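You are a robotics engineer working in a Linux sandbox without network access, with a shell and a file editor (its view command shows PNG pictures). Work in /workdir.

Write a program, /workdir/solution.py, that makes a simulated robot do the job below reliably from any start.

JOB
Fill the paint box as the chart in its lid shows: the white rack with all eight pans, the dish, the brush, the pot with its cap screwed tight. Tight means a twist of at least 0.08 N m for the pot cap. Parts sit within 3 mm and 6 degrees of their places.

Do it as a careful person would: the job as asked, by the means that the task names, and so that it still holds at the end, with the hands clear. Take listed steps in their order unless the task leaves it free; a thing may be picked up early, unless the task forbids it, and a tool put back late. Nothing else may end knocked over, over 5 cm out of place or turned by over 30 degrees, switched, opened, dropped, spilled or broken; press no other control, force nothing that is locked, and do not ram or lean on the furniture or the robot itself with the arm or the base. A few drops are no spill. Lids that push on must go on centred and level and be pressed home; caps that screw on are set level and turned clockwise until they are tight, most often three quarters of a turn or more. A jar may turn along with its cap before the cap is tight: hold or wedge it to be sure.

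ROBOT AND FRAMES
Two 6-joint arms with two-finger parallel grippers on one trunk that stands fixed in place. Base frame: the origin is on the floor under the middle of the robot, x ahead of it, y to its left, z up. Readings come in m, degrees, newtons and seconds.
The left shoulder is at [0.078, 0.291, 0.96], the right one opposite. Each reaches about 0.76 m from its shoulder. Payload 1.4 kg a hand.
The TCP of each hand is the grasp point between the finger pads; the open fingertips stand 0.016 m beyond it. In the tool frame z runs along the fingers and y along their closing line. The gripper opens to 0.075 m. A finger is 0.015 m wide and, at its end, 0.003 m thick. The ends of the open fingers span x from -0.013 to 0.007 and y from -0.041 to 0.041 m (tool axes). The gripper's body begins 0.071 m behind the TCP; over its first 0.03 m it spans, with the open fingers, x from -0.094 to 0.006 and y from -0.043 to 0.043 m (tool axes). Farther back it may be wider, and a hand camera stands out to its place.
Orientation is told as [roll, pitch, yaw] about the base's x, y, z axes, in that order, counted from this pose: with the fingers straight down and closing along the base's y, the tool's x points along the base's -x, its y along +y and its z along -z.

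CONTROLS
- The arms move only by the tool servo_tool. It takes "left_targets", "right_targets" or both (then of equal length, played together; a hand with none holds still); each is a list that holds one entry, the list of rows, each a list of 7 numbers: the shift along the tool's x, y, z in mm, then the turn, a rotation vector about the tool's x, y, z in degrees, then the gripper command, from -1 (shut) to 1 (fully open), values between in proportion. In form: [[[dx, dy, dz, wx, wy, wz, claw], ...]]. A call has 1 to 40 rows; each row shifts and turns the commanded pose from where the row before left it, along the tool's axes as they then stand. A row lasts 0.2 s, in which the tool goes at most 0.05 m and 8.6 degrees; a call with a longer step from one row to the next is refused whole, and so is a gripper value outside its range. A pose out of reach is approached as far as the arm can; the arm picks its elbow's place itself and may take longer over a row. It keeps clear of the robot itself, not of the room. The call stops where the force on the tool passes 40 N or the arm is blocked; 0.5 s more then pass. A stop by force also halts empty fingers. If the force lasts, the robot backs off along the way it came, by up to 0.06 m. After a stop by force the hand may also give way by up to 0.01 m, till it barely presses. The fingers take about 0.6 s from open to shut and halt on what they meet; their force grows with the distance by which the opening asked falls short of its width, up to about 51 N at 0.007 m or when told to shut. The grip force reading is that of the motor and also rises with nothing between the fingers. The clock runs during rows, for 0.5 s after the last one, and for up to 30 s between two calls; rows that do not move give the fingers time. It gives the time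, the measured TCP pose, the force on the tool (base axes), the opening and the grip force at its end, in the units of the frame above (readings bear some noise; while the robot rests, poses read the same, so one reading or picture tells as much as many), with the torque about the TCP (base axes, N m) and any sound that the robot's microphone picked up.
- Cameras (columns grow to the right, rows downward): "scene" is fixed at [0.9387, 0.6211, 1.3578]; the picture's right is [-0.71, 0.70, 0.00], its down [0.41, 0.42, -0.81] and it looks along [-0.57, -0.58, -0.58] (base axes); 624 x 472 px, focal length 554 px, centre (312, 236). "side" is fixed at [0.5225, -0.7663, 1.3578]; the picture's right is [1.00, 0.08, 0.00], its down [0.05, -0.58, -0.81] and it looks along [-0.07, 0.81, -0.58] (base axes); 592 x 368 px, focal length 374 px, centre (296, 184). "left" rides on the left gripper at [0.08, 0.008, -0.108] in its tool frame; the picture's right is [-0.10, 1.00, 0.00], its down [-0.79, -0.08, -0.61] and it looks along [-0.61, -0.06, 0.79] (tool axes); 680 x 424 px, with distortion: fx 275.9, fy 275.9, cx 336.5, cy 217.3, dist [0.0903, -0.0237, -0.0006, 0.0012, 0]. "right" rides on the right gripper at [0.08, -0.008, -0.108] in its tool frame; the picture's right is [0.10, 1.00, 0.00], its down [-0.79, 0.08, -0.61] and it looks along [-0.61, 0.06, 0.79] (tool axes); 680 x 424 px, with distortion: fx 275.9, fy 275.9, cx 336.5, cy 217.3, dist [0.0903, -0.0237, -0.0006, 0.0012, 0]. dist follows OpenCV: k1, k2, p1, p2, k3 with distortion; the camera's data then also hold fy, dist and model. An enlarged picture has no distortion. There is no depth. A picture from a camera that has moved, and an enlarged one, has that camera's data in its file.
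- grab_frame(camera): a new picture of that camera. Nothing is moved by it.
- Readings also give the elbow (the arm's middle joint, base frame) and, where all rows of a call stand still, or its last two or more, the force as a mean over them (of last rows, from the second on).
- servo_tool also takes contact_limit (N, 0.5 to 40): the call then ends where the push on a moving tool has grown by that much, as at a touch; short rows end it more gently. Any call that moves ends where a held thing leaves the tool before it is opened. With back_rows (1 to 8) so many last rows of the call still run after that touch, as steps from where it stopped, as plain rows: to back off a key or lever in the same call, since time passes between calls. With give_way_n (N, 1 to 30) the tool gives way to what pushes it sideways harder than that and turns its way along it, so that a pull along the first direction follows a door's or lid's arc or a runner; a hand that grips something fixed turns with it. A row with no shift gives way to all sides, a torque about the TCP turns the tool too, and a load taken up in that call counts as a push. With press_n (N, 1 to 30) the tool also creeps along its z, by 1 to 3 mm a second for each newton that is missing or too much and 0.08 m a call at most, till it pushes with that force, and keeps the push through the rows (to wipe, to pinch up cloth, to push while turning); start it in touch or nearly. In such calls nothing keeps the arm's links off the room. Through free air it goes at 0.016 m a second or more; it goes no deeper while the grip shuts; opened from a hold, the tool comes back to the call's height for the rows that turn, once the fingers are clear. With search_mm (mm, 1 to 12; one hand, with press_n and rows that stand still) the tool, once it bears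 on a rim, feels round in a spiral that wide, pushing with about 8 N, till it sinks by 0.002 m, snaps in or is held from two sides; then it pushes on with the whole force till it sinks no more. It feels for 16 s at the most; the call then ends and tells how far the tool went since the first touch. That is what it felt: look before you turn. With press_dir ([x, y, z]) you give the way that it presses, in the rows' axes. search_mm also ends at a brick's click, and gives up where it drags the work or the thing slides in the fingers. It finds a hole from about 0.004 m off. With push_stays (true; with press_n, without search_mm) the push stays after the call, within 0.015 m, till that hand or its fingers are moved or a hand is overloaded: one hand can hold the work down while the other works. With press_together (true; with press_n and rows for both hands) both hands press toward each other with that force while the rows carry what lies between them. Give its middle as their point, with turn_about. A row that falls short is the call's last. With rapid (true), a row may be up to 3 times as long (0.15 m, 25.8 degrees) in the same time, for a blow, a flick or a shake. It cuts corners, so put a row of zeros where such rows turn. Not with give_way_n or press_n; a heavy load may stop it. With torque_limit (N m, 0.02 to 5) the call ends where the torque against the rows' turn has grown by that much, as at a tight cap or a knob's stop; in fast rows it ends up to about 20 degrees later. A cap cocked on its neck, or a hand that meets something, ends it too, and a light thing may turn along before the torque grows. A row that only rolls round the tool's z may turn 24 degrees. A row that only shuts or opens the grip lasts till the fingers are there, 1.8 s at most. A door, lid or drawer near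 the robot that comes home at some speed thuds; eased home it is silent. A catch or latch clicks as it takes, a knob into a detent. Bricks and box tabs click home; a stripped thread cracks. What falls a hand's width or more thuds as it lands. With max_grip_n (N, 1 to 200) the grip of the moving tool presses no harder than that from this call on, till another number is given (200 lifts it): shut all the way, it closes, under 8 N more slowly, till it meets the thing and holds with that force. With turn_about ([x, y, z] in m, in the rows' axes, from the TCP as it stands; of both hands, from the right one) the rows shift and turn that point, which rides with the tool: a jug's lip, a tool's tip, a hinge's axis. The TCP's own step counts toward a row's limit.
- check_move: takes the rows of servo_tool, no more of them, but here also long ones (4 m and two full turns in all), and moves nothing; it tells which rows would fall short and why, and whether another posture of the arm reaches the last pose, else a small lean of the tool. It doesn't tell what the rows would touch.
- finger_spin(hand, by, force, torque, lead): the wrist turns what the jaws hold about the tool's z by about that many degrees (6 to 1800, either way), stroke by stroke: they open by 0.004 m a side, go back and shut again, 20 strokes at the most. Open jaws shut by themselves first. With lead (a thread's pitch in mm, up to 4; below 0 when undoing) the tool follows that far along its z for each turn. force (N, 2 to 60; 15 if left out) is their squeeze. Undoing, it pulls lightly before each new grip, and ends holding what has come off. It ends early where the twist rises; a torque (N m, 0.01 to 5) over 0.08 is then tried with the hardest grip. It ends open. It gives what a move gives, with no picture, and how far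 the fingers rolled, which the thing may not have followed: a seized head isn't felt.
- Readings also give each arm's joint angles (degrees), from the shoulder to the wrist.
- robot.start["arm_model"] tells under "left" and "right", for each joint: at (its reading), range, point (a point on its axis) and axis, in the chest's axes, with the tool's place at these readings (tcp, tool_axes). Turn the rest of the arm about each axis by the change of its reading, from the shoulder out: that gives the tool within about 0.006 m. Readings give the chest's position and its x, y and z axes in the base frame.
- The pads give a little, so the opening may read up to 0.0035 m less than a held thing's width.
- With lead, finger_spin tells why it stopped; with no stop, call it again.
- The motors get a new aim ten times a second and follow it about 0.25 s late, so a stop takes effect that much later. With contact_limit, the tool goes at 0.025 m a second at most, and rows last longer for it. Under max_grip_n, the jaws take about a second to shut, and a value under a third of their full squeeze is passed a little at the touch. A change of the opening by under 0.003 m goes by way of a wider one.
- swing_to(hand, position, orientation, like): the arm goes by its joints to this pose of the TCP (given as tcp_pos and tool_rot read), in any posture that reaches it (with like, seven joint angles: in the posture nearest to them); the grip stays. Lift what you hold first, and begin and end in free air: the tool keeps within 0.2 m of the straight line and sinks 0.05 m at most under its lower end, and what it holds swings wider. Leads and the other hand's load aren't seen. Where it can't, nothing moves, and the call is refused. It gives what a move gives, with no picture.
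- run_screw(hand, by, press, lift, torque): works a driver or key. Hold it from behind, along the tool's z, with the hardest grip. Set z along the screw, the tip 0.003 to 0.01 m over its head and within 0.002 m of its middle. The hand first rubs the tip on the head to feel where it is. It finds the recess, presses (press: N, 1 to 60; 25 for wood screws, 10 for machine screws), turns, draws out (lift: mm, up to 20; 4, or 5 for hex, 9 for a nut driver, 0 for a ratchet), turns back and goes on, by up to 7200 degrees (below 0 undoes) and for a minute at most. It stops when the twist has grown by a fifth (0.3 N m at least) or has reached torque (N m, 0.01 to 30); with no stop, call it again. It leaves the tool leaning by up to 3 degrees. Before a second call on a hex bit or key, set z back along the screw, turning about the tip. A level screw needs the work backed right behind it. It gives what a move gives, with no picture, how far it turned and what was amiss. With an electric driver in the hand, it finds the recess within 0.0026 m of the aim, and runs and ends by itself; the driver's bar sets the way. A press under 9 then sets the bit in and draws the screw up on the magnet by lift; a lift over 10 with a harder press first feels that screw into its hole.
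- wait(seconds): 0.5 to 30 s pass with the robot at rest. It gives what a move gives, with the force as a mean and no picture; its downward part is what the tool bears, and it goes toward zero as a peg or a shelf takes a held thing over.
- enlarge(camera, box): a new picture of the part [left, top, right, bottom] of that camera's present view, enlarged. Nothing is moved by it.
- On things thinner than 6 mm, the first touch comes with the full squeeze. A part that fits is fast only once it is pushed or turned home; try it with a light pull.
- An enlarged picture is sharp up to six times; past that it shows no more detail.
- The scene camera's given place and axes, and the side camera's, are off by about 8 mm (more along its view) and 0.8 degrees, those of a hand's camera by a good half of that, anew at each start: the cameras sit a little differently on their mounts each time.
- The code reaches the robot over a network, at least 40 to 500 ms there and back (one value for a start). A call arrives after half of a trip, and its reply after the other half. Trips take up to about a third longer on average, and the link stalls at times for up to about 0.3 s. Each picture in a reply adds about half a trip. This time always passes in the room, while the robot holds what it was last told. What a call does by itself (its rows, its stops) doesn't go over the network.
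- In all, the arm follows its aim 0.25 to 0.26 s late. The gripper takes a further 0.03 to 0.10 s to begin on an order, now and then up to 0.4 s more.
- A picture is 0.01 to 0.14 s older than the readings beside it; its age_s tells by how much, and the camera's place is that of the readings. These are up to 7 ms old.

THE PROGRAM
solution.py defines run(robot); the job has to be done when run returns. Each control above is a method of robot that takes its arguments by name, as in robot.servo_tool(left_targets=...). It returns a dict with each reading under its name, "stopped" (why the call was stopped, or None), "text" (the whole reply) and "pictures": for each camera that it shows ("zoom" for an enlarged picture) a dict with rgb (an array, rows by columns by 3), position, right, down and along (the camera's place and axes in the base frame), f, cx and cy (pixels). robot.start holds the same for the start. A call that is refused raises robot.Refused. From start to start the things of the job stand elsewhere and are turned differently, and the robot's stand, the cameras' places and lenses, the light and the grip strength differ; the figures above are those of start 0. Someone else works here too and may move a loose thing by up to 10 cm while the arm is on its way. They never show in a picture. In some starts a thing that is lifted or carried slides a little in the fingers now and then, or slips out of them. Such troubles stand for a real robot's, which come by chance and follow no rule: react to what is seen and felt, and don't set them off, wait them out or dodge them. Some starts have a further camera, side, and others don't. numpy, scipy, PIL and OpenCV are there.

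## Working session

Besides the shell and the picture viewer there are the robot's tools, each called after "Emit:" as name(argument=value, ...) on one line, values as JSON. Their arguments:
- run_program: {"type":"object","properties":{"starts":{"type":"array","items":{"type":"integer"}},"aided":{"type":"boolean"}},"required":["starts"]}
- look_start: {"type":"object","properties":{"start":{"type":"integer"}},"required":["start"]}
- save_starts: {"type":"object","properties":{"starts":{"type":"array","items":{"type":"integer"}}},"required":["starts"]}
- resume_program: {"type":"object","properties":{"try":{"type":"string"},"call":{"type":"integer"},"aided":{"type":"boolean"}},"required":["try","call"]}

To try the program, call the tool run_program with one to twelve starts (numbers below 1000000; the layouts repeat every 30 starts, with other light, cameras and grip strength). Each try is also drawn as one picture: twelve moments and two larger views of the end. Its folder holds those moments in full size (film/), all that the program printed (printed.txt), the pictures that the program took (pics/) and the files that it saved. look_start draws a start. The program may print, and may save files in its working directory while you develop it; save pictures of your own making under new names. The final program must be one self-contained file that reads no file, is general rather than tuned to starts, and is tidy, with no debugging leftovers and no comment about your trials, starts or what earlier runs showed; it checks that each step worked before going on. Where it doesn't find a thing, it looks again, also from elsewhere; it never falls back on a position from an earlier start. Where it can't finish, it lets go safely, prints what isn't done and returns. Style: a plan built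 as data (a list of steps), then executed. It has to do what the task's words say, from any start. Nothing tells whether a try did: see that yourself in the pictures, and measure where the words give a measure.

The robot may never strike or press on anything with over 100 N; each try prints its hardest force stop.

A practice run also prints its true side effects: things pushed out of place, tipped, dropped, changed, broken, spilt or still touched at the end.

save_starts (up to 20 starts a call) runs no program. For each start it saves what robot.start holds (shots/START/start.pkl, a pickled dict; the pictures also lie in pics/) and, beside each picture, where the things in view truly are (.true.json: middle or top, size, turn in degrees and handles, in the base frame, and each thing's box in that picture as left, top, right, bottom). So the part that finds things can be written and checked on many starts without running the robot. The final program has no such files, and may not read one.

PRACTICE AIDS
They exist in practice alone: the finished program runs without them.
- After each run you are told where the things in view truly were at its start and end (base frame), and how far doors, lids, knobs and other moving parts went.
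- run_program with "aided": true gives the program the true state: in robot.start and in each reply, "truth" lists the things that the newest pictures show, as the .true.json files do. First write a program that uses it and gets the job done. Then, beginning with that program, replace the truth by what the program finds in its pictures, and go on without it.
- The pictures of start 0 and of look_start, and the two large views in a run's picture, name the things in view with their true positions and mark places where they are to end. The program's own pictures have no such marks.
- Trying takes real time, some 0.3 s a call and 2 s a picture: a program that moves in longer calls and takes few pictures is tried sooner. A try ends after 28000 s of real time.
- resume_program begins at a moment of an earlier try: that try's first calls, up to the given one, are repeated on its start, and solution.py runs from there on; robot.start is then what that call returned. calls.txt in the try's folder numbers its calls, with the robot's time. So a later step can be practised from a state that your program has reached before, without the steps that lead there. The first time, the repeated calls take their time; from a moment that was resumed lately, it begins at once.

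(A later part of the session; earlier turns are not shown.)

```bash
cd /workdir && cat src/d_parts.py && cat src/h_planner.py
```

```text
# ---------------------------------------------------------------- the parts and how they can be held

# A grip: the headings that the hand may have on the part, the width between the pads, the height of the
# lowest fingertip corner, how far each finger stands off before it shuts, how far short of the middle it
# takes hold, how much less it is liked than a plain one, and how far to the left of the middle it lies.
Grip = namedtuple("Grip", "headings width tips gap short cost aside", defaults=(0, 0, 0))
# The axes of a part that stands upright, lies on its side, stands on its head, and stands on its end.
FACES = [np.eye(3), Ry(np.pi / 2), Ry(np.pi), Rx(np.pi / 2)]
# How a part is looked for: its main colour, that colour's half-sizes and height, the headings and the variants
# to try, the score that tells it near its last place, the score that tells it anywhere, the faces that it may
# fall on, and for a hollow part which side is plain: 1 for its top, -1 for its underside.
Look = namedtuple("Look", "colour patch yaws variants sure certain faces plain", defaults=(FACES[:1], 0))
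# How a part is handled: the turns that leave it the same, its grips, and the squeeze and weight in newtons.
Handling = namedtuple("Handling", "turns grips squeeze weight", defaults=(0.0,))


def spins(count):
    return [pose(Rz(2 * np.pi * k / count)) for k in range(count)]


LOOKS = {
    "box": Look("lining", (60, 118, 9), np.arange(-40, 41, 8), spins(1), 0.48, 0.7),
    "rack": Look("white", (18, 111, 8), np.arange(-90, 90, 6), spins(1), 0.48, 0.56, FACES[:2]),
    "dish": Look("white", (18, 60, 12), np.arange(-90, 90, 9), spins(1), 0.58, 0.66, FACES[:3], -1),
    "stand": Look("handle", (50, 50, 6), np.zeros(1), spins(1), 0.4, 0.4),
    "brush": Look("handle", (5, 60, 8), np.arange(-90, 90, 5), [T @ shift(y=-0.02) for T in spins(2)], 0.5, 0.7),
    "pot": Look("teal", (20, 20, 20), np.arange(-45, 45, 10), spins(1) + [pose(Rz(np.pi / 4))], 0.55, 0.6, FACES[:3], -1),
    "cap": Look("white", (16, 16, 12), np.zeros(1), spins(1), 0.62, 0.68, plain=1),
    **{paint: Look(paint, (14, 9, 15), np.arange(-90, 90, 12), spins(1), 0.62, 0.74, FACES) for paint in PAINTS}}
ROLLS = [shift(z=0.006) @ pose(Ry(a * DEG)) @ shift(z=-0.006) for a in (0, -6, 6, -12, 12, -18, 18, -24, 24)]
HANDLING = {
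    "box": Handling(spins(1), [Grip((0,), 6.7, 11.5, 5, 8, 0, -121.6), Grip((0,), 6.7, 11.5, 4, -10, 1, 121.6)], 45),
    "rack": Handling(spins(1), [Grip((0, 180), 10.6, 20.5, 5), Grip((90, -90), 23.3, 15, 5)], 40, 1.1),
    "dish": Handling(spins(2), [Grip((0,), 46, 8, 4.5), Grip((90,), 36, 7.5, 6), Grip((90,), 36, 10, 6, 50, 3)], 25, 0.3),
    "brush": Handling(ROLLS, [Grip((90, -90), 11.5, 2, 7), Grip((90, -90), 11.5, 3.5, 4.5, 0, 2)], 25),
    "pot": Handling(spins(4), [Grip((0,), 40, 10.5, 7), Grip((0,), 40, 14, 5, 15, 3), Grip((0,), 40, 15.5, 4, 16, 8),
                               Grip(range(0, 90, 15), 29, 21.5, 5, 0, 2)], 25, 0.2),
    "cap": Handling(spins(24), [Grip((0,), 37, 4.5, 7), Grip((0,), 37, 6.5, 4, 2, 4)], 25),
    **{paint: Handling(spins(2), [Grip((0,), 19, 7.5, 6), Grip((90,), 30, 7.5, 6), Grip((0,), 19, 9, 4, 9, 4)], 25) for paint in PAINTS}}
RAKE = Grip((), 0, 0, 0)
LEANS = np.array([0, 8, 16, 24, 30, 36, 42, 46, 50, 54, -10, -20, -30, -38]) * DEG
PAD = np.array([-0.001, 0, 0.0115])
TIP_CORNERS = np.array([[-0.0057, 0, 0.016], [0.0065, 0, 0.016]])


def face_for(up):
    """The face that a part lies on, given the upward direction in its own frame."""
    return FACES[np.argmax([up[2], abs(up[0]), -up[2], abs(up[1])])]


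def grasps(handling):
    """Each way to hold a part: the grip, and the tool's pose in the part's frame."""
    found = []
    for grip in handling.grips:
        for heading, lean in itertools.product(np.array(grip.headings) * DEG, LEANS):
            R = tool_axes(heading, lean)
            place = -R @ PAD + Rz(heading) @ [-grip.short, grip.aside, 0] * MM
            found.append((grip, pose(R, (*place[:2], grip.tips * MM - (TIP_CORNERS @ R[2]).min()))))
    return found


def rakes(shape, symmetry):
    """Each way to lay the shut fingertips over a part's far edge. On its side, the hand can lean and reach farther."""
    found = []
    for heading in np.arange(0, 360 / symmetry, 15) * DEG:
        line = shape.points[np.abs(shape.points @ Rz(heading)[:, 1]) < 1.5 * MM]
        edge = line[(line @ Rz(heading) @ [0.35, 0, 1]).argmax()]
        for lean, (roll, touch), side in itertools.product((50, 56, 62, 68), ((90, 2), (60, -6.4)), (-1, 1)):
            R = tool_axes(heading, lean * DEG) @ Rz(side * roll * DEG)
            found.append((RAKE, pose(R, edge) @ shift(touch * MM, side * 4 * MM, -9 * MM)))
    return found


def tumbles(shape):
    """Each way to pinch a part at its middle, from whatever side, so as to turn it over."""
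    length, width, _ = (shape.high - shape.low) / MM
    return [(Grip((), across, 0, 5), pose(tool_axes(heading, lean), shape.middle) @ shift(*-PAD) @ shift(z=-0.003))
            for heading, across in ((0, width), (np.pi / 2, length)) if across < 50 for lean in np.arange(0, 360, 10) * DEG]


def with_margin(points):
    """Adds to each point of the hand the distance that it should keep from things."""
    return np.c_[points, np.minimum(0.8 * MM + 0.05 * np.linalg.norm(points - [0, 0, 0.016], axis=1), 8 * MM)]


def balls(middles, radius):
    ways = np.array([way for way in itertools.product((-1, 0, 1), repeat=3) if any(way)])
    points = np.array(middles)[:, None] + radius * ways / np.linalg.norm(ways, axis=1)[:, None]
    return np.pad(points.reshape(-1, 3), ((0, 0), (0, 1)), constant_values=10 * MM)


FINGER_SKIN = {side: with_margin(np.vstack([shape.skin(0.009), shape.points[shape.points[:, 2] > -0.005][::2]]))
               for side, shape in FINGERS.items()}
BODY_SKIN = with_margin(np.vstack([PALM.skin(0.014), CAMERA.skin(0.014)]))
LINK_SKIN = {2: balls([(0.245 * t, 0, 0.06) for t in (0.4, 0.6, 0.8, 1)], 0.037),
             3: balls([(0.074, 0, z) for z in (0, 0.03, 0.06)] + [(0.035, 0, 0.06)], 0.032)}


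def body_points(hand, q, width):
    """Points on the arm and the hand, with their margins."""
    frames = links(hand, q)
    skin = np.vstack([FINGER_SKIN[side] + [0, side * width / 2, 0, 0] for side in (-1, 1)] + [BODY_SKIN])
    groups = [(frames[-1], skin)] + [(frames[link], points) for link, points in LINK_SKIN.items()]
    return np.vstack([np.c_[apply(T, points[:, :3]), points[:, 3]] for T, points in groups])


def clearance(points, obstacles, table=True):
    """How many times its margin the tightest point keeps from the table and the obstacles; three is plenty."""
    margin = points[:, 3]
    least = min(3, ((points[:, 2] - TABLE) / margin).min()) if table else 3
    for shape, T in obstacles:
        local = apply(inverse(T), points[:, :3])
        near = np.maximum(shape.low - local, local - shape.high).max(1) < least * margin
        if near.any():
            least = min(least, (shape.distance(local[near]) / margin[near]).min())
    return least
# ---------------------------------------------------------------- choosing grasps and ways

# A way to stand at a part: what it costs, the turn of the part that is used, the way in and out, the points
# of the arm, and how far the hand can turn clockwise from there.
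Stance = namedtuple("Stance", "cost turn away body sweep", defaults=(0,))
# A way to move a part with one grasp, to its seat or else to a spot, the room that it needs, and for a spot in
# the air the move of the other hand, which takes it from there.
Move = namedtuple("Move", "cost part arm grasp grip hold pick place spot needs taking", defaults=(None,))
# What is to follow a move: its cost, and the room that it needs.
Sequel = namedtuple("Sequel", "cost needs")
HOVER = 0.035
# Reaching this deep into clutter costs one.
DEEP = 0.01
# A part that lies this far from the shoulders, and whose grasps cost this much, is first raked nearer.
FAR, AWKWARD = 0.62, 10
HUBS = [(0.34, 0.25, 0.95, 0, 10), (0.42, 0.12, 0.9, -25, 25)]


def stance(world, arm, T, width, obstacles):
    """How the arm stands with the tool at a pose, with a free way out from there; None if it cannot."""
    q = arm.posture(T)
    if room(q) < 0.8:
        return None
    body = arm.body(q, width)
    clear = clearance(body, obstacles)
    if clear < 0.35:
        return None
    lean, outward = np.arccos(np.clip(-T[2, 2], -1, 1)), T[:3, 3] - shoulder(arm.hand)
    cost = ((lean / (30 * DEG)) ** 2 + 0.6 / clear ** 2 + 12 / room(q) + 0.3 * (q[5] / (90 * DEG)) ** 2
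            + 2 * np.hypot(*outward[:2]) + 1.5 * world.table.grazed_by(body) + world.table.depth_of(body) / DEEP)
    for extra, away in enumerate((UP, -T[:3, 2])):
        above = [arm.posture(shift(*away * HOVER * share) @ T) for share in (0.3, 1)]
        if min(map(room, above)) > min(room(q) - 0.3, 1.5) and all(
                clearance(arm.body(a, width), obstacles) > min(0.8 * clear, 0.8) for a in above):
            return Stance(cost + extra, None, away, body)
    return None


def with_sweeps(ring):
    """From the stances all round a cap, those from which the hand can go on clockwise."""
    for k, first in enumerate(ring):
        run = list(itertools.takewhile(lambda each: each and each.cost < first.cost + 1.5, [ring[k - n] for n in range(9)])) if first else []
        if len(run) > 2:
            yield first._replace(cost=np.mean([first.cost, np.mean([each.cost for each in run])]) + 10 / len(run),
                                 sweep=(len(run) - 1) * 2 * np.pi / len(ring))


def stances(world, part, T, turns, gap, keys=None, screwed=False):
    """The best stance at a part in a pose for each arm and grasp, with a share of the grip's gap open."""
    riders, found = world.riders(part), {}
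    obstacles = world.obstacles(part, *riders) + part.items(T)[1:] + [(rider.shape, T @ inverse(part.pose) @ rider.pose) for rider in riders]
    if keys is None:
        keys = [(arm, index) for arm in world.arms.values() for index, (grip, _) in enumerate(part.grasps) if grip.headings]
    for arm, index in keys:
        grip, hold = part.grasps[index][0], inverse(part.local) if part.held else part.grasps[index][1]
        width = (grip.width + 1 + 2 * gap * grip.gap) * MM
        options = [(stance(world, arm, T @ turn @ hold, width, obstacles), turn) for turn in turns]
        options = [option and option._replace(cost=option.cost + grip.cost / 2, turn=turn) for option, turn in options]
        options = list(with_sweeps(options) if screwed else filter(None, options))
        if options:
            found[arm, index] = min(options, key=lambda option: option.cost)
    return found


def best_move(part, picks, places, spot=None):
    """The cheapest move with a grasp that suits both ends, or None."""
    costs = {key: picks[key].cost + (1.5 if spot is None else 1) * places[key].cost for key in picks if key in places}
    if not costs:
        return None
    key = min(costs, key=costs.get)
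    needs = np.vstack([picks[key].body, places[key].body] + ([] if spot is None else [part.outline(spot)]))
    return Move(costs[key], part, *key, *part.grasps[key[1]], picks[key], places[key], spot, needs)


def cheapest(options, count):
    return dict(sorted(options.items(), key=lambda item: item[1].cost)[:count])


def free_spots(world, part, near, keep_clear=None):
    """Poses on the bare table where a part may be put down, at handy distance and near a point first."""
    places = [np.array(place) for place in itertools.product(np.arange(0.3, 0.62, 0.015), np.arange(-0.42, 0.43, 0.03))]
    obstacles, chance = world.obstacles(part, *world.riders(part)), np.random.default_rng(0)

    def free(T):
        outline = part.outline(T)
        return (world.table.is_bare(outline, True) and clearance(outline, obstacles) > 1
                and (keep_clear is None or clearance(keep_clear, part.items(T), False) > 2))

    for place in sorted(places, key=lambda p: np.hypot(2 * (p[0] - 0.42), p[1] - near[1])):
        yield from itertools.islice(filter(free, (on_table(*place, yaw * DEG) for yaw in chance.permutation(range(-90, 90, 15)))), 2)


def box_slides(world, box):
    """Poses that the box can be dragged to, the nearest first. Its lid hides what is behind it, so it only comes forward."""
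    obstacles, back = world.obstacles(box, *world.riders(box)), np.array([[0.105, -0.125, 0], [0.105, 0.125, 0]])
    least = min(1, 0.8 * clearance(box.outline(box.pose), obstacles))
    twists = np.array(list(itertools.product(range(-90, 0, 15), range(-135, 136, 15), [0], [0], [0], range(-20, 21, 10)))) * UNITS
    for twist in sorted(twists, key=slide_length):
        outlines = [box.outline(nudge(box.pose, twist * share)) for share in (1, 0.67, 0.33)]
        if (apply(inverse(box.pose) @ nudge(box.pose, twist), back)[:, 0].max() < 0.095 and world.table.is_bare(outlines[0], False)
                and all(clearance(outline, obstacles) > least for outline in outlines)):
            yield nudge(box.pose, twist)


def slide_length(twist):
    return np.linalg.norm(twist * [1, 1, 0, 0, 0, 0.14])


def move_to_spot(world, part, picks, spots, sequel, patience=15):
    """The move to one of the first few spots that is cheapest together with its sequel, or None.

    The sequel, if there is one, gives the move that is to follow at a spot, or None where that cannot be made.
    """
    picks, moves = cheapest(picks, 5), []
    for T in itertools.islice(spots, 250):
        move = best_move(part, picks, stances(world, part, T, part.handling.turns, 0.6, picks), T)
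        if move and sequel is None:
            moves.append(move)
        elif move and (after := sequel(T)):
            moves.append(move._replace(cost=move.cost + after.cost, needs=np.vstack([move.needs, after.needs])))
        if len(moves) > patience:
            break
    return min(moves, key=lambda move: move.cost, default=None)


def picks_of(world, part, grudges):
    return grudges.added("pick", part, stances(world, part, part.pose, part.handling.turns, 1))


def reach(T):
    """How far a pose lies from the nearer shoulder, along the table."""
    return min(np.linalg.norm((T[:3, 3] - shoulder(hand))[:2]) for hand in SIDE)


def rakes_of(world, part, grudges):
    """The moves that draw a part towards a shoulder, about along the fingers, each with the room for its whole way."""
    keys = [(arm, index) for arm in world.arms.values() for index, (grip, _) in enumerate(part.grasps) if grip is RAKE]
    firsts, moves = grudges.added("pick", part, stances(world, part, part.pose, part.handling.turns, 0, keys)), []
    for direction, length in itertools.product(range(-90, 91, 15), (0.03, 0.06)):
        way = -Rz(direction * DEG)[:, 0]
        middle, spot = (shift(*way * length * share) @ part.pose for share in (0.5, 1))
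        along = {(arm, index): first for (arm, index), first in firsts.items() if first.away is UP
                 and np.cos(yaw_of((part.pose @ first.turn @ part.grasps[index][1])[:, [2, 0]]) - direction * DEG) > np.cos(25 * DEG)}
        outline = np.vstack([part.outline(T) for T in (middle, spot)])
        if clearance(outline, world.obstacles(part), False) < 0.3 or reach(part.pose) < FAR and not world.table.is_bare(outline, False):
            continue
        for key, first in cheapest(along, 10).items():
            later = [stances(world, part, T, [first.turn], 0, [key]).get(key) for T in (middle, spot)]
            if all(later):
                needs = np.vstack([outline, *(each.body for each in (first, *later))])
                cost = max(each.cost for each in (first, *later)) + world.table.depth_of(needs) / DEEP
                moves.append(Move(cost, part, *key, *part.grasps[key[1]], first, None, spot, needs))
    return sorted(moves, key=lambda move: move.cost)


def move_by_raking(world, part, grudges):
    """The rake that is cheapest together with the pick after it, or None. For a far part, any that brings it nearer will do."""
    moves = {}
    for move in rakes_of(world, part, grudges):
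        if move.spot.tobytes() not in moves:
            picks = stances(world, part, move.spot, part.handling.turns, 1)
            fallback = 40 * reach(move.spot) if reach(part.pose) > FAR else np.inf
            moves[move.spot.tobytes()] = move._replace(cost=move.cost + min((pick.cost for pick in picks.values()), default=fallback))
    return min((move for move in moves.values() if move.cost < np.inf), key=lambda move: move.cost, default=None)


def places_of(world, part, step, grudges, keys=None):
    goal = world.parts[step.home].pose @ step.seat
    return grudges.added("place", part, stances(world, part, goal, part.handling.turns, step.screwed * 0.7, keys, step.screwed))


def move_towards_seat(world, part, step, grudges):
    """The best first move: straight to the seat, or to a spot where the part can be taken better; or None."""
    picks, places = picks_of(world, part, grudges), places_of(world, part, step, grudges)
    easiest = min((pick.cost for pick in picks.values()), default=np.inf)
    if places and easiest > AWKWARD and reach(part.pose) > FAR and (rake := move_by_raking(world, part, grudges)) and rake.cost < 1.5 * easiest:
        return rake
    if not picks or not places:
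        return None
    moves, places = [best_move(part, picks, places)], cheapest(places, 5)
    if moves[0] is None or moves[0].cost > easiest + 1.5 * min(option.cost for option in places.values()) + 5:
        near = (part.pose[:3, 3] + 2 * (world.parts[step.home].pose @ step.seat)[:3, 3]) / 3
        moves.append(move_to_spot(world, part, picks, free_spots(world, part, near),
                                  lambda T: best_move(part, stances(world, part, T, part.handling.turns, 1, places), places)))
    return min(filter(None, moves), key=lambda move: move.cost, default=None)


def pinches(world, part, T, grudges, suits=lambda hold: True):
    """The stances that pinch a part in a pose from whatever side."""
    keys = [(arm, index) for arm in world.arms.values() for index, (grip, hold) in enumerate(part.grasps)
            if grip is not RAKE and not grip.headings and suits(hold)]
    return grudges.added("pick", part, stances(world, part, T, part.handling.turns, 1, keys))


def move_upright(world, part, grudges):
    """For a part on its side, or a pan on its head: a move that tips it onto a better face, or lays it handier for that; or None."""
    now = face_for(part.pose[2, :3])
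    if now[2, 2] > 0.5 or now[2, 2] < -0.5 and part.name not in PAINTS:
        return None
    tipped = Rx(110 * DEG) if now[2, 2] < -0.5 else Ry(30 * DEG) if abs(now[2, 0]) > 0.5 else Rx(30 * DEG)
    places = [T @ spin for T in itertools.islice(free_spots(world, part, part.pose[:3, 3]), 120) for spin in spins(2)]

    def picks(T, axes):
        return pinches(world, part, T, grudges, lambda hold: any(points_down(pose(axes) @ turn @ hold) for turn in part.handling.turns))

    def move_to(axes, sequel=None):
        return move_to_spot(world, part, picks(part.pose, axes), [T @ part.lying(axes) for T in places], sequel, 5)

    def tipping(T):
        options = picks(T, tipped)
        return best_move(part, options, options)

    return move_to(tipped) or move_to(now, tipping)


def handovers(world, part, arm, hold):
    """The ways to hold a part up in front of the box for the other hand: the cost, its pose, and that hand's grasp and turn."""
    other, turns = world.other(arm), part.handling.turns
    takes = [(index, turn, turn @ take) for index, (grip, take) in enumerate(part.grasps) if grip.headings and grip.cost == 0
             and take[2, 2] < -0.8 for turn in turns[::len(turns) // 12 + 1]]
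    for heading, lean, roll in itertools.product((-50, -70, -90), (50, 70, 90), range(-90, 91, 45)):
        T = station_pose(arm, world.parts["box"].pose[0, 3] - 0.08, 0, 0.96, heading, lean) @ pose(Rz(roll * DEG))
        for index, turn, take in takes if (own := room(arm.posture(T))) > 8 else []:
            if (left := room(other.posture(T @ inverse(hold) @ take))) > 15:
                yield 20 / own + 20 / left - 4 * take[2, 2] ** 2, T @ inverse(hold), index, turn


def move_over(world, part, grudges):
    """For a part that has fallen over: a move that hands it to the other hand, which takes it by its top; or None."""
    picks, obstacles = pinches(world, part, part.pose, grudges) if part.pose[2, 2] < 0.5 else {}, world.obstacles(part)
    for (arm, pinch), pick in cheapest(picks, 6).items():
        other, (grip, hold) = world.other(arm), part.grasps[pinch]
        for cost, spot, index, turn in sorted(handovers(world, part, arm, hold), key=lambda way: way[0]):
            wide, take = part.grasps[index][0]._replace(gap=11), part.grasps[index][1]
            body = np.vstack([other.body(other.posture(spot @ turn @ take), (wide.width + gap) * MM) for gap in (0, 2 * wide.gap)])
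            if (clearance(body, obstacles + whole_hand(spot @ hold, (grip.width + grip.gap) * MM)) > 2.5
                    and clearance(arm.body(arm.posture(spot @ hold), FULL_WIDTH), obstacles) > 2):
                meeting = Stance(cost, turn, -(spot @ turn @ take)[:3, 2], body)
                taking = Move(cost, part, other, index, wide, take, meeting, None, None, body)
                return Move(pick.cost + cost, part, arm, pinch, grip, hold, pick, None, spot, pick.body, taking)
    return None


def points_down(T):
    """Whether a tool's lean leaves its camera and its body above the fingertips."""
    return T[2, 2] < -0.7 and -0.7 < T[2, 0] < 0.55


def loose_parts(world, part, step):
    """The other parts that may be moved out of a step's way."""
    return [other for other in world.parts.values() if other.found and other.parent is None
            and other.handling and other.name not in ("box", "rack", part.name, step.home)]


def move_blocker(world, part, step, grudges, choose):
    """A move that takes a loose part out of the way of the move that would be chosen on a clear table, or None."""
    loose = loose_parts(world, part, step)
    with world.ignoring(loose):
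        wanted = choose(world, part, step, grudges)
    for other in sorted(loose, key=lambda other: clearance(wanted.needs, other.items(), False)) if wanted else []:
        if clearance(wanted.needs, other.items(), False) < 1.2:
            spots = free_spots(world, other, other.pose[:3, 3], wanted.needs)
            if move := move_to_spot(world, other, picks_of(world, other, grudges), spots, None, 5):
                return move
    return None


def move_box_off(world, part, step, grudges):
    """A drag of the box that frees a part which lies too close to it or behind its lid, or None. Other parts may have to follow."""
    box = world.parts["box"]

    def sequel(T):
        options = [Sequel(2.5 * (cost + 1 / clear + 15 * slide_length(offset(T, box.pose))), needs)
                   for cost, needs in wanted if (clear := clearance(needs, box.items(T), False)) > 0.8]
        return min(options, key=lambda option: option.cost, default=None)

    for others in ([], loose_parts(world, part, step)):
        with world.ignoring([box, *others]):
            wanted = [(pick.cost, pick.body) for pick in cheapest(picks_of(world, part, grudges), 12).values()]
            wanted += [(rake.cost + 3, rake.needs) for rake in (rakes_of(world, part, grudges) if reach(part.pose) > FAR else [])]
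        if wanted and (move := move_to_spot(world, box, picks_of(world, box, grudges), filter(sequel, box_slides(world, box)), sequel, 40)):
            return move._replace(needs=np.vstack([move.needs, box.outline(nudge(box.pose, offset(move.spot, box.pose) / 2))]))
    return None


def move_home_nearer(world, part, step, grudges):
    """A move of what the part goes into, to where the hand can get at the seat; or None."""
    home = world.parts[step.home]
    home, resting = home.home or home, (home.home or home).local
    spots = box_slides(world, home) if home.name == "box" else free_spots(world, home, home.pose[:3, 3])

    def sequel(T):
        home.local = T
        places = places_of(world, part, step, grudges)
        home.local = resting
        return best_move(part, places, places)

    return move_to_spot(world, home, picks_of(world, home, grudges), spots, sequel, 5)


def choose_move(world, part, step, grudges):
    """The next move for a step; if the part cannot be moved yet, one that makes room for it."""
    move = (move_towards_seat(world, part, step, grudges) or move_upright(world, part, grudges) or move_over(world, part, grudges)
            or move_blocker(world, part, step, grudges, move_towards_seat))
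    if not move and not picks_of(world, part, grudges):
        move = (move_box_off(world, part, step, grudges) or move_blocker(world, part, step, grudges, move_box_off)
                or move_by_raking(world, part, grudges))
    elif not move:
        move = move_home_nearer(world, part, step, grudges)
    if not move:
        raise Trouble(f"no way to bring the {part.name} to its place")
    return move


class Grudges:
    """The grasps that have failed, so that others are tried next."""

    def __init__(self):
        self.failures = []

    @contextlib.contextmanager
    def blaming(self, kind, move):
        try:
            yield
        except Trouble:
            self.failures.append((kind, move))
            raise

    def added(self, kind, part, options):
        def grudge(arm, index):
            return sum(2 * np.exp(-np.linalg.norm(offset(part.grasps[index][1], move.hold)[3:]) / (15 * DEG))
                       for what, move in self.failures if (what, move.part, move.arm) == (kind, part, arm))

        return {key: option._replace(cost=option.cost + grudge(*key)) for key, option in options.items()}


def station_pose(arm, x, y, z, heading, lean):
    """A pose of the left hand, or its mirror image for the right one."""
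    side = SIDE[arm.hand]
    return pose(tool_axes(side * heading * DEG, lean * DEG), (x, side * y, z))


def route(world, arm, goal):
    """Postures that lead to a goal clear of everything, as low and as short as may be."""
    start, width, load = arm.q, max(arm.width, arm.opening), world.held_by(arm)
    other = world.other(arm)
    obstacles = world.obstacles(*([load, *world.riders(load)] if load else [])) + whole_hand(other.tool.pose, other.width)
    ends = [arm.pose_at(q)[:3, 3] for q in (start, goal)]

    def points_at(q):
        if load is None:
            return arm.body(q, width)
        margins = 2 * MM + 0.04 * np.linalg.norm(load.skin, axis=1)
        return np.vstack([arm.body(q, width), np.c_[apply(arm.pose_at(q) @ load.local, load.skin), margins]])

    tight = [(clearance(points, obstacles) - 0.25, world.table.grazed_by(points)) for points in map(points_at, (start, goal))]

    def allowed(q, care):
        points, gone = points_at(q), [np.linalg.norm(arm.pose_at(q)[:3, 3] - end) for end in ends]
        if care > 0.5 and world.table.grazed_by(points) and not any(grazed and d < 0.08 for (_, grazed), d in zip(tight, gone)):
            return False
        points[:, 3] += care * min(0.02, 0.25 * min(gone))
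        return clearance(points, obstacles) > min(0.5 + care / 2, *(clear + d / 0.06 for (clear, _), d in zip(tight, gone)))

    def free(a, b, care):
        shares = np.linspace(0, 1, int(np.abs(b - a).max() / (1.5 * DEG)) + 3)[1:]
        return all(allowed(a + (b - a) * t, care) for t in np.random.default_rng(0).permutation(shares))

    def detours(q):
        T = arm.pose_at(q)
        inward = (shoulder(arm.hand) - T[:3, 3]) * [1, 1, 0]
        inward /= np.linalg.norm(inward)
        for up, back in itertools.product((0.015, 0.035, 0.07, 0.13), (0, 0.05, 0.13)):
            vias = (arm.posture(nudge(T, np.r_[up * UP + back * inward, lean * np.cross(UP, inward)])) for lean in (0, 12 * DEG))
            yield from itertools.islice((via for via in vias if room(via) > 1.5), 1)

    nodes = [start, goal, *detours(start), *detours(goal), *(arm.posture(station_pose(arm, *hub)) for hub in HUBS)]
    places = np.array([arm.pose_at(q)[:3, 3] for q in nodes])
    lengths = np.linalg.norm((places[:, None] - places) * [1, 1, 2.5], axis=2) + 0.03
    for care in (1, 0.6, 0.2):
        queue, done = [(0, 0, [0])], {k for k in range(2, len(nodes)) if not allowed(nodes[k], care)}
        while queue:
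            _, length, path = heapq.heappop(queue)
            last = path[-1]
            if last not in done and (last == 0 or free(nodes[path[-2]], nodes[last], care)):
                if last == 1:
                    return [nodes[k] for k in path[1:]]
                done.add(last)
                for k in set(range(len(nodes))) - done:
                    heapq.heappush(queue, (length + lengths[last, k] + lengths[k, 1], length + lengths[last, k], path + [k]))
    raise Trouble(f"no free way for the {arm.hand} arm")
```

```bash
cd /workdir && ls runs/043_start335/pics/*.png | xargs -n1 basename | tr '\n' ' ' | cut -c1-200; echo; grep -n -E "enlarge|grab" runs/043_start335/calls.txt | awk -F: '{print NR, $2}' | awk '$3>1250 && $3<1900' | tr '\n' ';' | cut -c1-3500; ls runs/043_start335/pics/*.png | wc -l
```

```text
000_left.png 000_right.png 000_scene.png 000_side.png 002_zoom.png 005_zoom.png 006_left.png 007_zoom.png 008_zoom.png 009_right.png 011_zoom.png 014_left.png 016_right.png 018_zoom.png 021_left.png 0

170 702 1250.4 s grab_frame;171 704 1254.1 s grab_frame;172 706 1259.0 s grab_frame;173 708 1264.0 s grab_frame;174 712 1275.9 s grab_frame;175 715 1289.7 s grab_frame;176 718 1294.0 s enlarge;177 730 1311.3 s enlarge;178 737 1322.0 s grab_frame;179 738 1322.4 s enlarge;180 741 1332.9 s grab_frame;181 743 1342.2 s grab_frame;182 746 1346.4 s enlarge;183 763 1370.8 s enlarge;184 775 1389.5 s enlarge;185 788 1406.1 s grab_frame;186 789 1406.5 s enlarge;187 792 1416.8 s grab_frame;188 793 1420.5 s enlarge;189 796 1432.0 s grab_frame;190 799 1437.0 s enlarge;191 808 1453.3 s grab_frame;192 809 1453.7 s enlarge;193 820 1475.7 s enlarge;194 827 1486.8 s grab_frame;195 828 1487.3 s grab_frame;196 831 1500.2 s grab_frame;197 832 1501.0 s enlarge;198 834 1507.8 s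 grab_frame;199 835 1508.6 s enlarge;200 836 1508.9 s enlarge;201 838 1518.5 s grab_frame;202 839 1519.3 s enlarge;203 840 1519.6 s enlarge;204 842 1527.0 s grab_frame;205 844 1531.2 s grab_frame;206 845 1532.0 s enlarge;207 847 1535.8 s grab_frame;208 848 1536.6 s enlarge;209 850 1540.3 s grab_frame;210 851 1541.1 s enlarge;211 854 1550.8 s grab_frame;212 855 1551.0 s enlarge;213 857 1555.3 s grab_frame;214 858 1555.5 s enlarge;215 860 1562.4 s grab_frame;216 863 1567.2 s enlarge;217 872 1595.0 s enlarge;218 875 1599.1 s enlarge;219 891 1640.7 s enlarge;220 899 1654.2 s grab_frame;221 900 1655.0 s enlarge;222 902 1661.1 s grab_frame;223 903 1662.0 s enlarge;224 905 1668.8 s grab_frame;225 906 1669.7 s enlarge;226 908 1674.6 s grab_frame;227 909 1674.8 s enlarge;228 911 1678.3 s grab_frame;229 914 1683.2 s enlarge;230 926 1716.7 s enlarge;231 929 1721.7 s enlarge;232 939 1754.2 s enlarge;233 946 1765.0 s grab_frame;234 948 1767.7 s grab_frame;235 950 1774.1 s grab_frame;236 951 1774.9 s enlarge;237 953 1781.4 s grab_frame;238 954 1782.2 s enlarge;239 955 1782.5 s enlarge;240 957 1792.4 s grab_frame;241 958 1793.2 s enlarge;242 959 1793.5 s enlarge;243 961 1801.7 s grab_frame;244 963 1805.5 s grab_frame;245 964 1806.3 s enlarge;246 966 1810.1 s grab_frame;247 968 1814.6 s grab_frame;248 969 1815.3 s enlarge;249 971 1820.0 s grab_frame;250 973 1825.2 s grab_frame;251 974 1825.9 s enlarge;252 976 1829.2 s grab_frame;253 978 1832.9 s grab_frame;254 979 1833.5 s enlarge;255 981 1839.5 s grab_frame;256 982 1840.1 s enlarge;257 984 1845.8 s grab_frame;258 985 1846.6 s enlarge;259 987 1851.5 s grab_frame;260 989 1857.0 s grab_frame;261 991 1860.6 s grab_frame;262 993 1864.1 s grab_frame;263 994 1864.8 s enlarge;264 996 1868.7 s grab_frame;265 998 1872.9 s grab_frame;266 999 1873.6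 s enlarge;267 1001 1878.3 s grab_frame;268 1003 1883.5 s grab_frame;269 1004 1884.2 s enlarge;270 1006 1887.4 s grab_frame;271 1008 1891.1 s grab_frame;272 1009 1891.7 s enlarge;273 1011 1897.6 s grab_frame;274 1012 1898.3 s enlarge;
563
```

```bash
cd /workdir && cat > tools/pm.py <<'E'
import sys,cv2,numpy as np,glob,os
run,a,b=sys.argv[1],int(sys.argv[2]),int(sys.argv[3]);W=int(sys.argv[4]) if len(sys.argv)>4 else 340; C=int(sys.argv[5]) if len(sys.argv)>5 else 5
fs=sorted((int(os.path.basename(f).split('_')[0]),f) for f in glob.glob(f'/workdir/runs/{run}/pics/*.png'))
fs=[(n,f) for n,f in fs if a<=n<=b]
ims=[cv2.putText(cv2.resize(cv2.imread(f),(W,W*424//680),interpolation=cv2.INTER_AREA),os.path.basename(f)[:-4],(5,18),0,.55,(255,255,255),2) for n,f in fs];ims+=[ims[0]*0]*(-len(ims)%C)
cv2.imwrite('/tmp/a.png',np.vstack([np.hstack(ims[k:k+C]) for k in range(0,len(ims),C)]))
print(len(fs))
E
ls runs/043_start335/pics/*.png | xargs -n1 basename | sort -n | awk 'NR>170 && NR<245' | tr '\n' ' '; python tools/pm.py 043_start335 0 0
```

```text
755_zoom.png 757_left.png 759_right.png 761_left.png 763_right.png 765_left.png 767_right.png 771_right.png 774_left.png 777_zoom.png 790_zoom.png 797_left.png 798_zoom.png 801_right.png 803_right.png 806_zoom.png 823_zoom.png 836_zoom.png 849_right.png 850_zoom.png 853_right.png 854_zoom.png 857_left.png 860_zoom.png 870_left.png 871_zoom.png 882_zoom.png 889_left.png 890_left.png 893_right.png 894_zoom.png 896_right.png 897_zoom.png 898_zoom.png 900_right.png 901_zoom.png 902_zoom.png 905_left.png 907_right.png 908_zoom.png 910_left.png 911_zoom.png 913_right.png 914_zoom.png 917_right.png 918_zoom.png 920_right.png 921_zoom.png 923_right.png 926_zoom.png 935_zoom.png 938_zoom.png 955_zoom.png 963_left.png 964_zoom.png 966_left.png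 967_zoom.png 969_left.png 970_zoom.png 972_left.png 973_zoom.png 975_left.png 978_zoom.png 991_zoom.png 994_zoom.png 1004_zoom.png 1011_right.png 1013_right.png 1015_right.png 1016_zoom.png 1018_right.png 1019_zoom.png 1020_zoom.png 1023_right.png 4
```

```bash
cd /workdir && python tools/pm.py 043_start335 771 1023 300 6
```

```text
67
```

View /tmp/a.png

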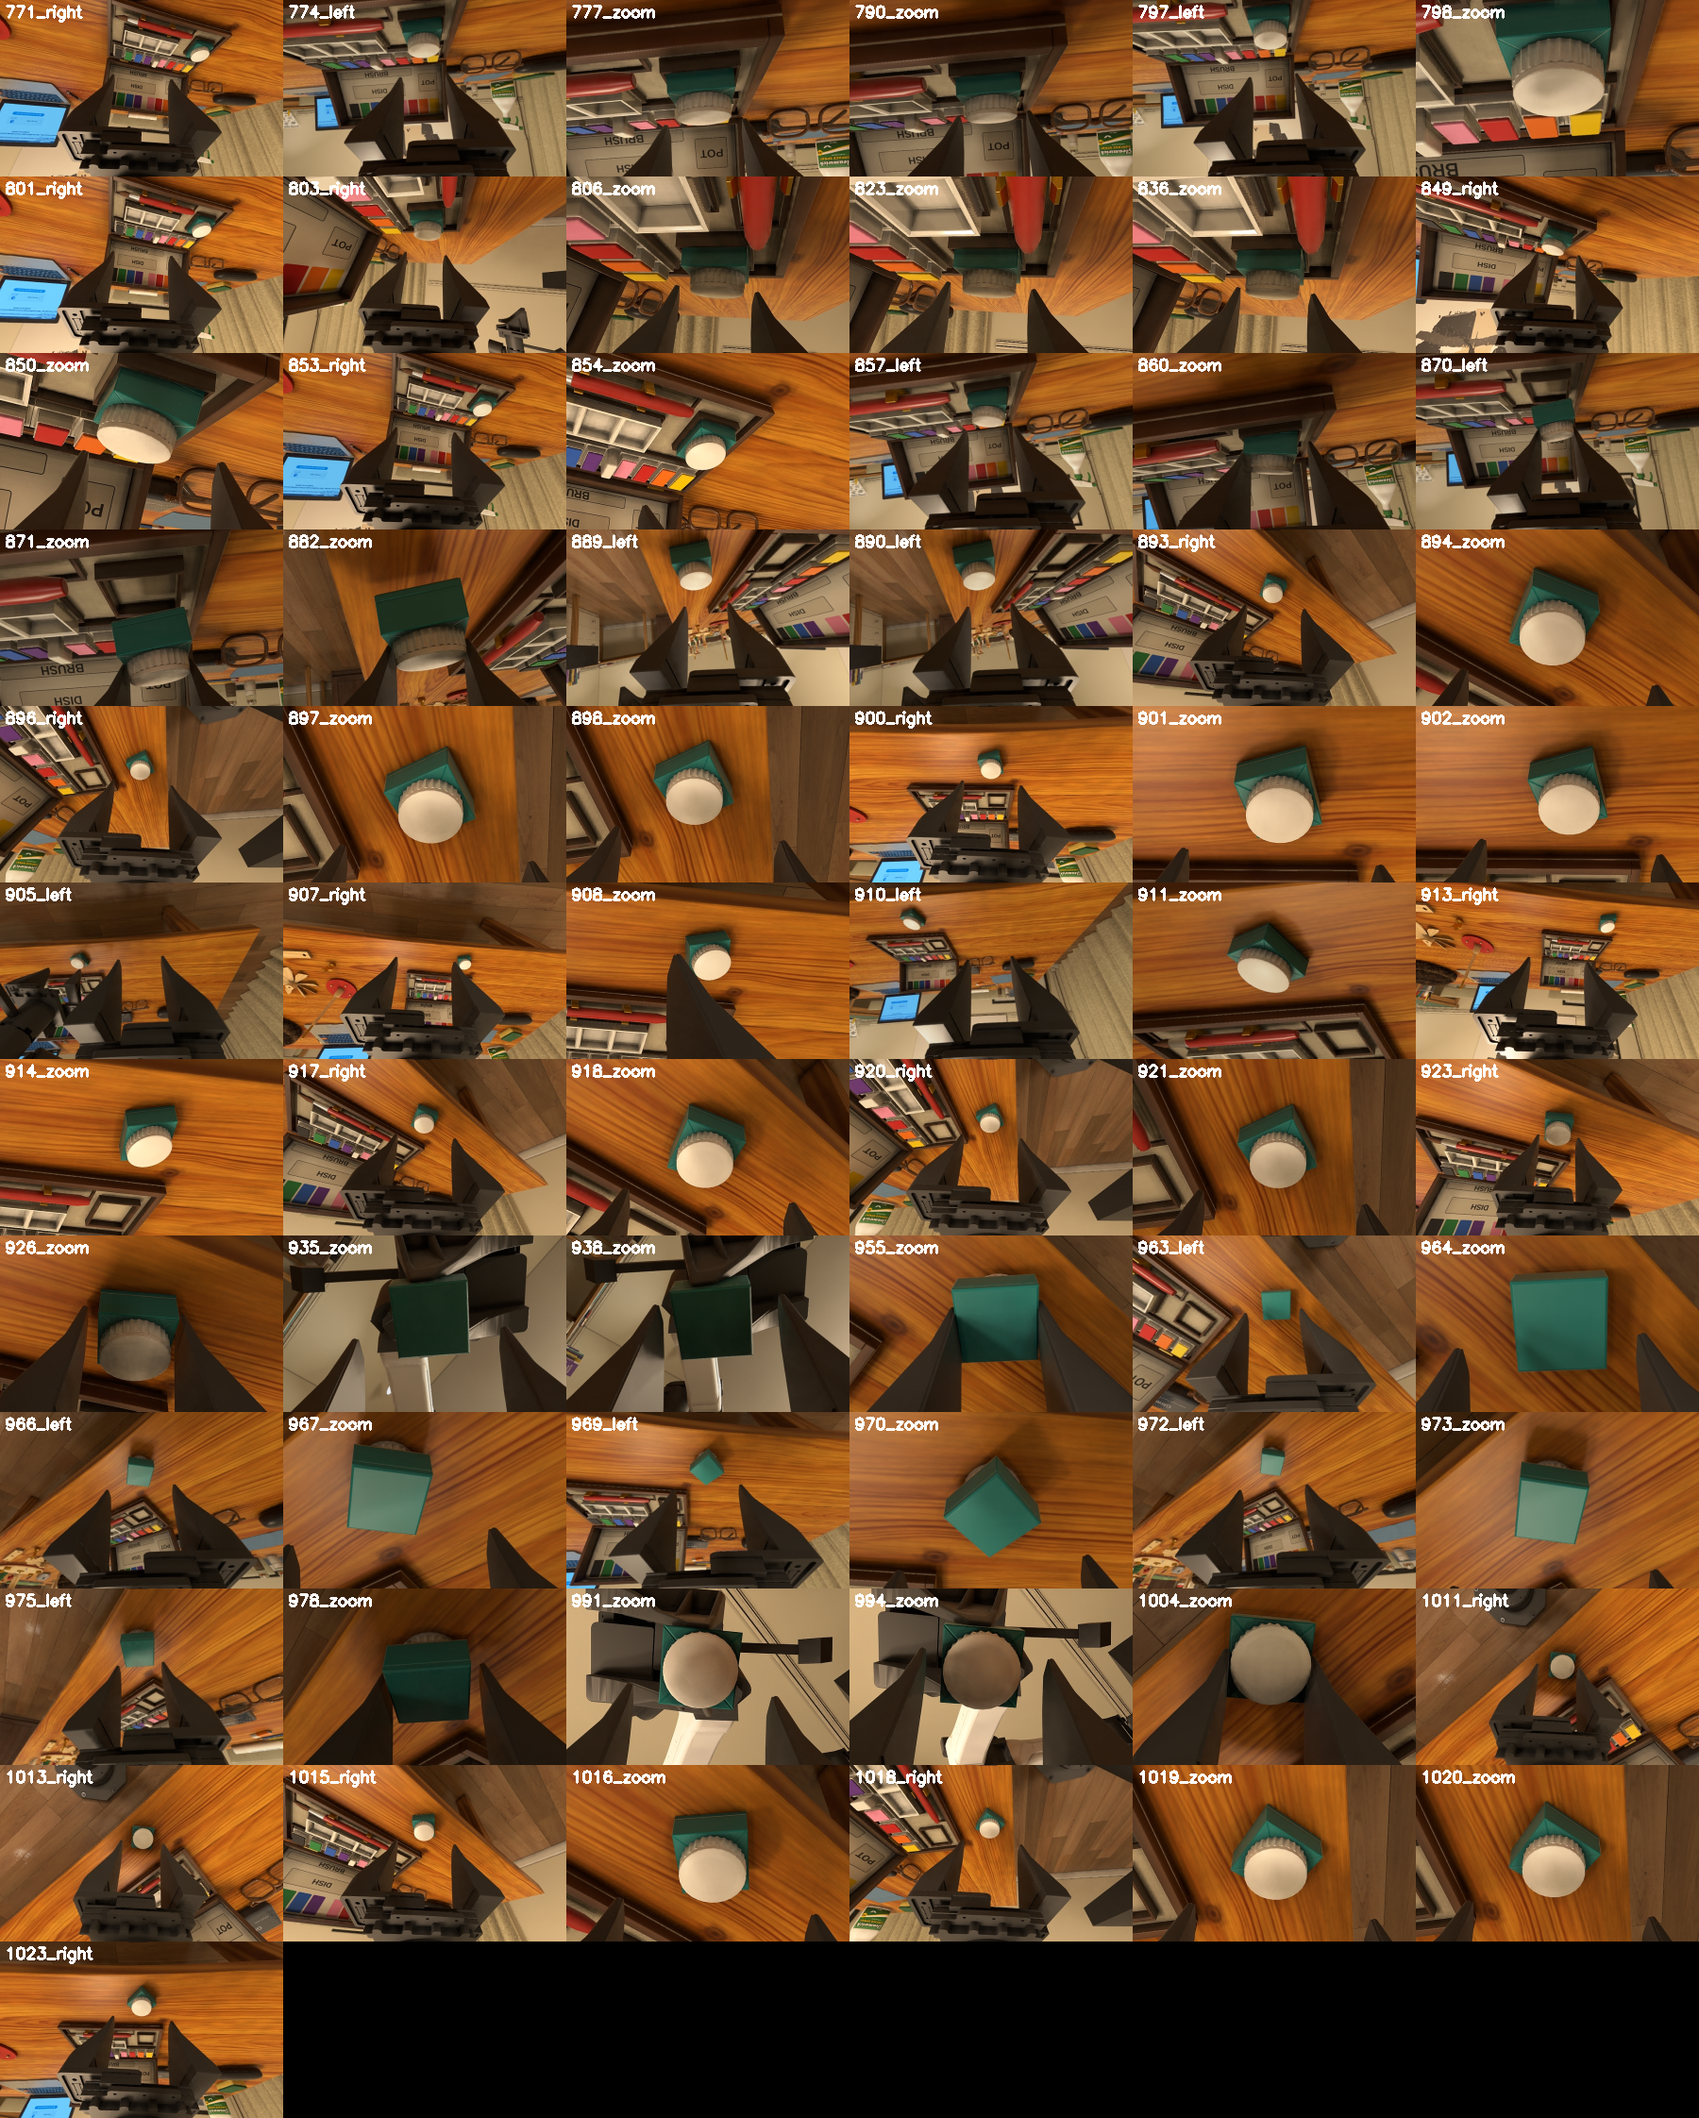

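```bash
cd /workdir && python tools/pm.py 043_start335 520 770 260 7; sed -n '640,720p' runs/043_start335/calls.txt | tr '\n' ';'
```

```text
35
640 1158.2 s servo_tool;641 1158.3 s enlarge;642 1160.1 s servo_tool;643 1161.7 s servo_tool;644 1163.3 s servo_tool;645 1165.2 s servo_tool;646 1166.2 s servo_tool;647 1167.2 s servo_tool;648 1168.2 s servo_tool;649 1169.2 s servo_tool;650 1170.2 s servo_tool;651 1171.2 s servo_tool;652 1172.3 s servo_tool;653 1173.3 s servo_tool;654 1174.4 s servo_tool;655 1175.6 s servo_tool;656 1182.0 s servo_tool;657 1182.1 s enlarge;658 1183.9 s servo_tool;659 1185.5 s servo_tool;660 1187.1 s servo_tool;661 1188.7 s servo_tool;662 1190.3 s servo_tool;663 1192.0 s servo_tool;664 1193.6 s servo_tool;665 1195.4 s servo_tool;666 1196.4 s servo_tool;667 1197.7 s servo_tool;668 1198.8 s servo_tool;669 1199.8 s servo_tool;670 1200.8 s servo_tool;671 1201.8 s servo_tool;672 1202.8 s servo_tool;673 1203.6 s servo_tool;674 1204.6 s servo_tool;675 1205.8 s servo_tool;676 1212.2 s servo_tool;677 1212.3 s enlarge;678 1214.3 s servo_tool;679 1216.0 s servo_tool;680 1217.6 s servo_tool;681 1219.2 s servo_tool;682 1221.0 s servo_tool;683 1222.0 s servo_tool;684 1223.0 s servo_tool;685 1224.1 s servo_tool;686 1225.1 s servo_tool;687 1226.2 s servo_tool;688 1227.3 s servo_tool;689 1228.3 s servo_tool;690 1230.8 s servo_tool;691 1232.0 s servo_tool;692 1232.8 s swing_to;693 1234.0 s servo_tool;694 1236.6 s servo_tool;695 1236.7 s grab_frame;696 1237.2 s enlarge;697 1242.1 s servo_tool;698 1242.2 s grab_frame;699 1246.4 s servo_tool;700 1246.5 s grab_frame;701 1250.3 s servo_tool;702 1250.4 s grab_frame;703 1254.0 s servo_tool;704 1254.1 s grab_frame;705 1258.9 s servo_tool;706 1259.0 s grab_frame;707 1263.9 s servo_tool;708 1264.0 s grab_frame;709 1267.9 s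 servo_tool;710 1271.4 s servo_tool;711 1275.8 s servo_tool;712 1275.9 s grab_frame;713 1284.0 s servo_tool;714 1289.6 s servo_tool;715 1289.7 s grab_frame;716 1292.1 s servo_tool;717 1293.9 s servo_tool;718 1294.0 s enlarge;719 1295.3 s servo_tool;720 1296.3 s servo_tool;
```

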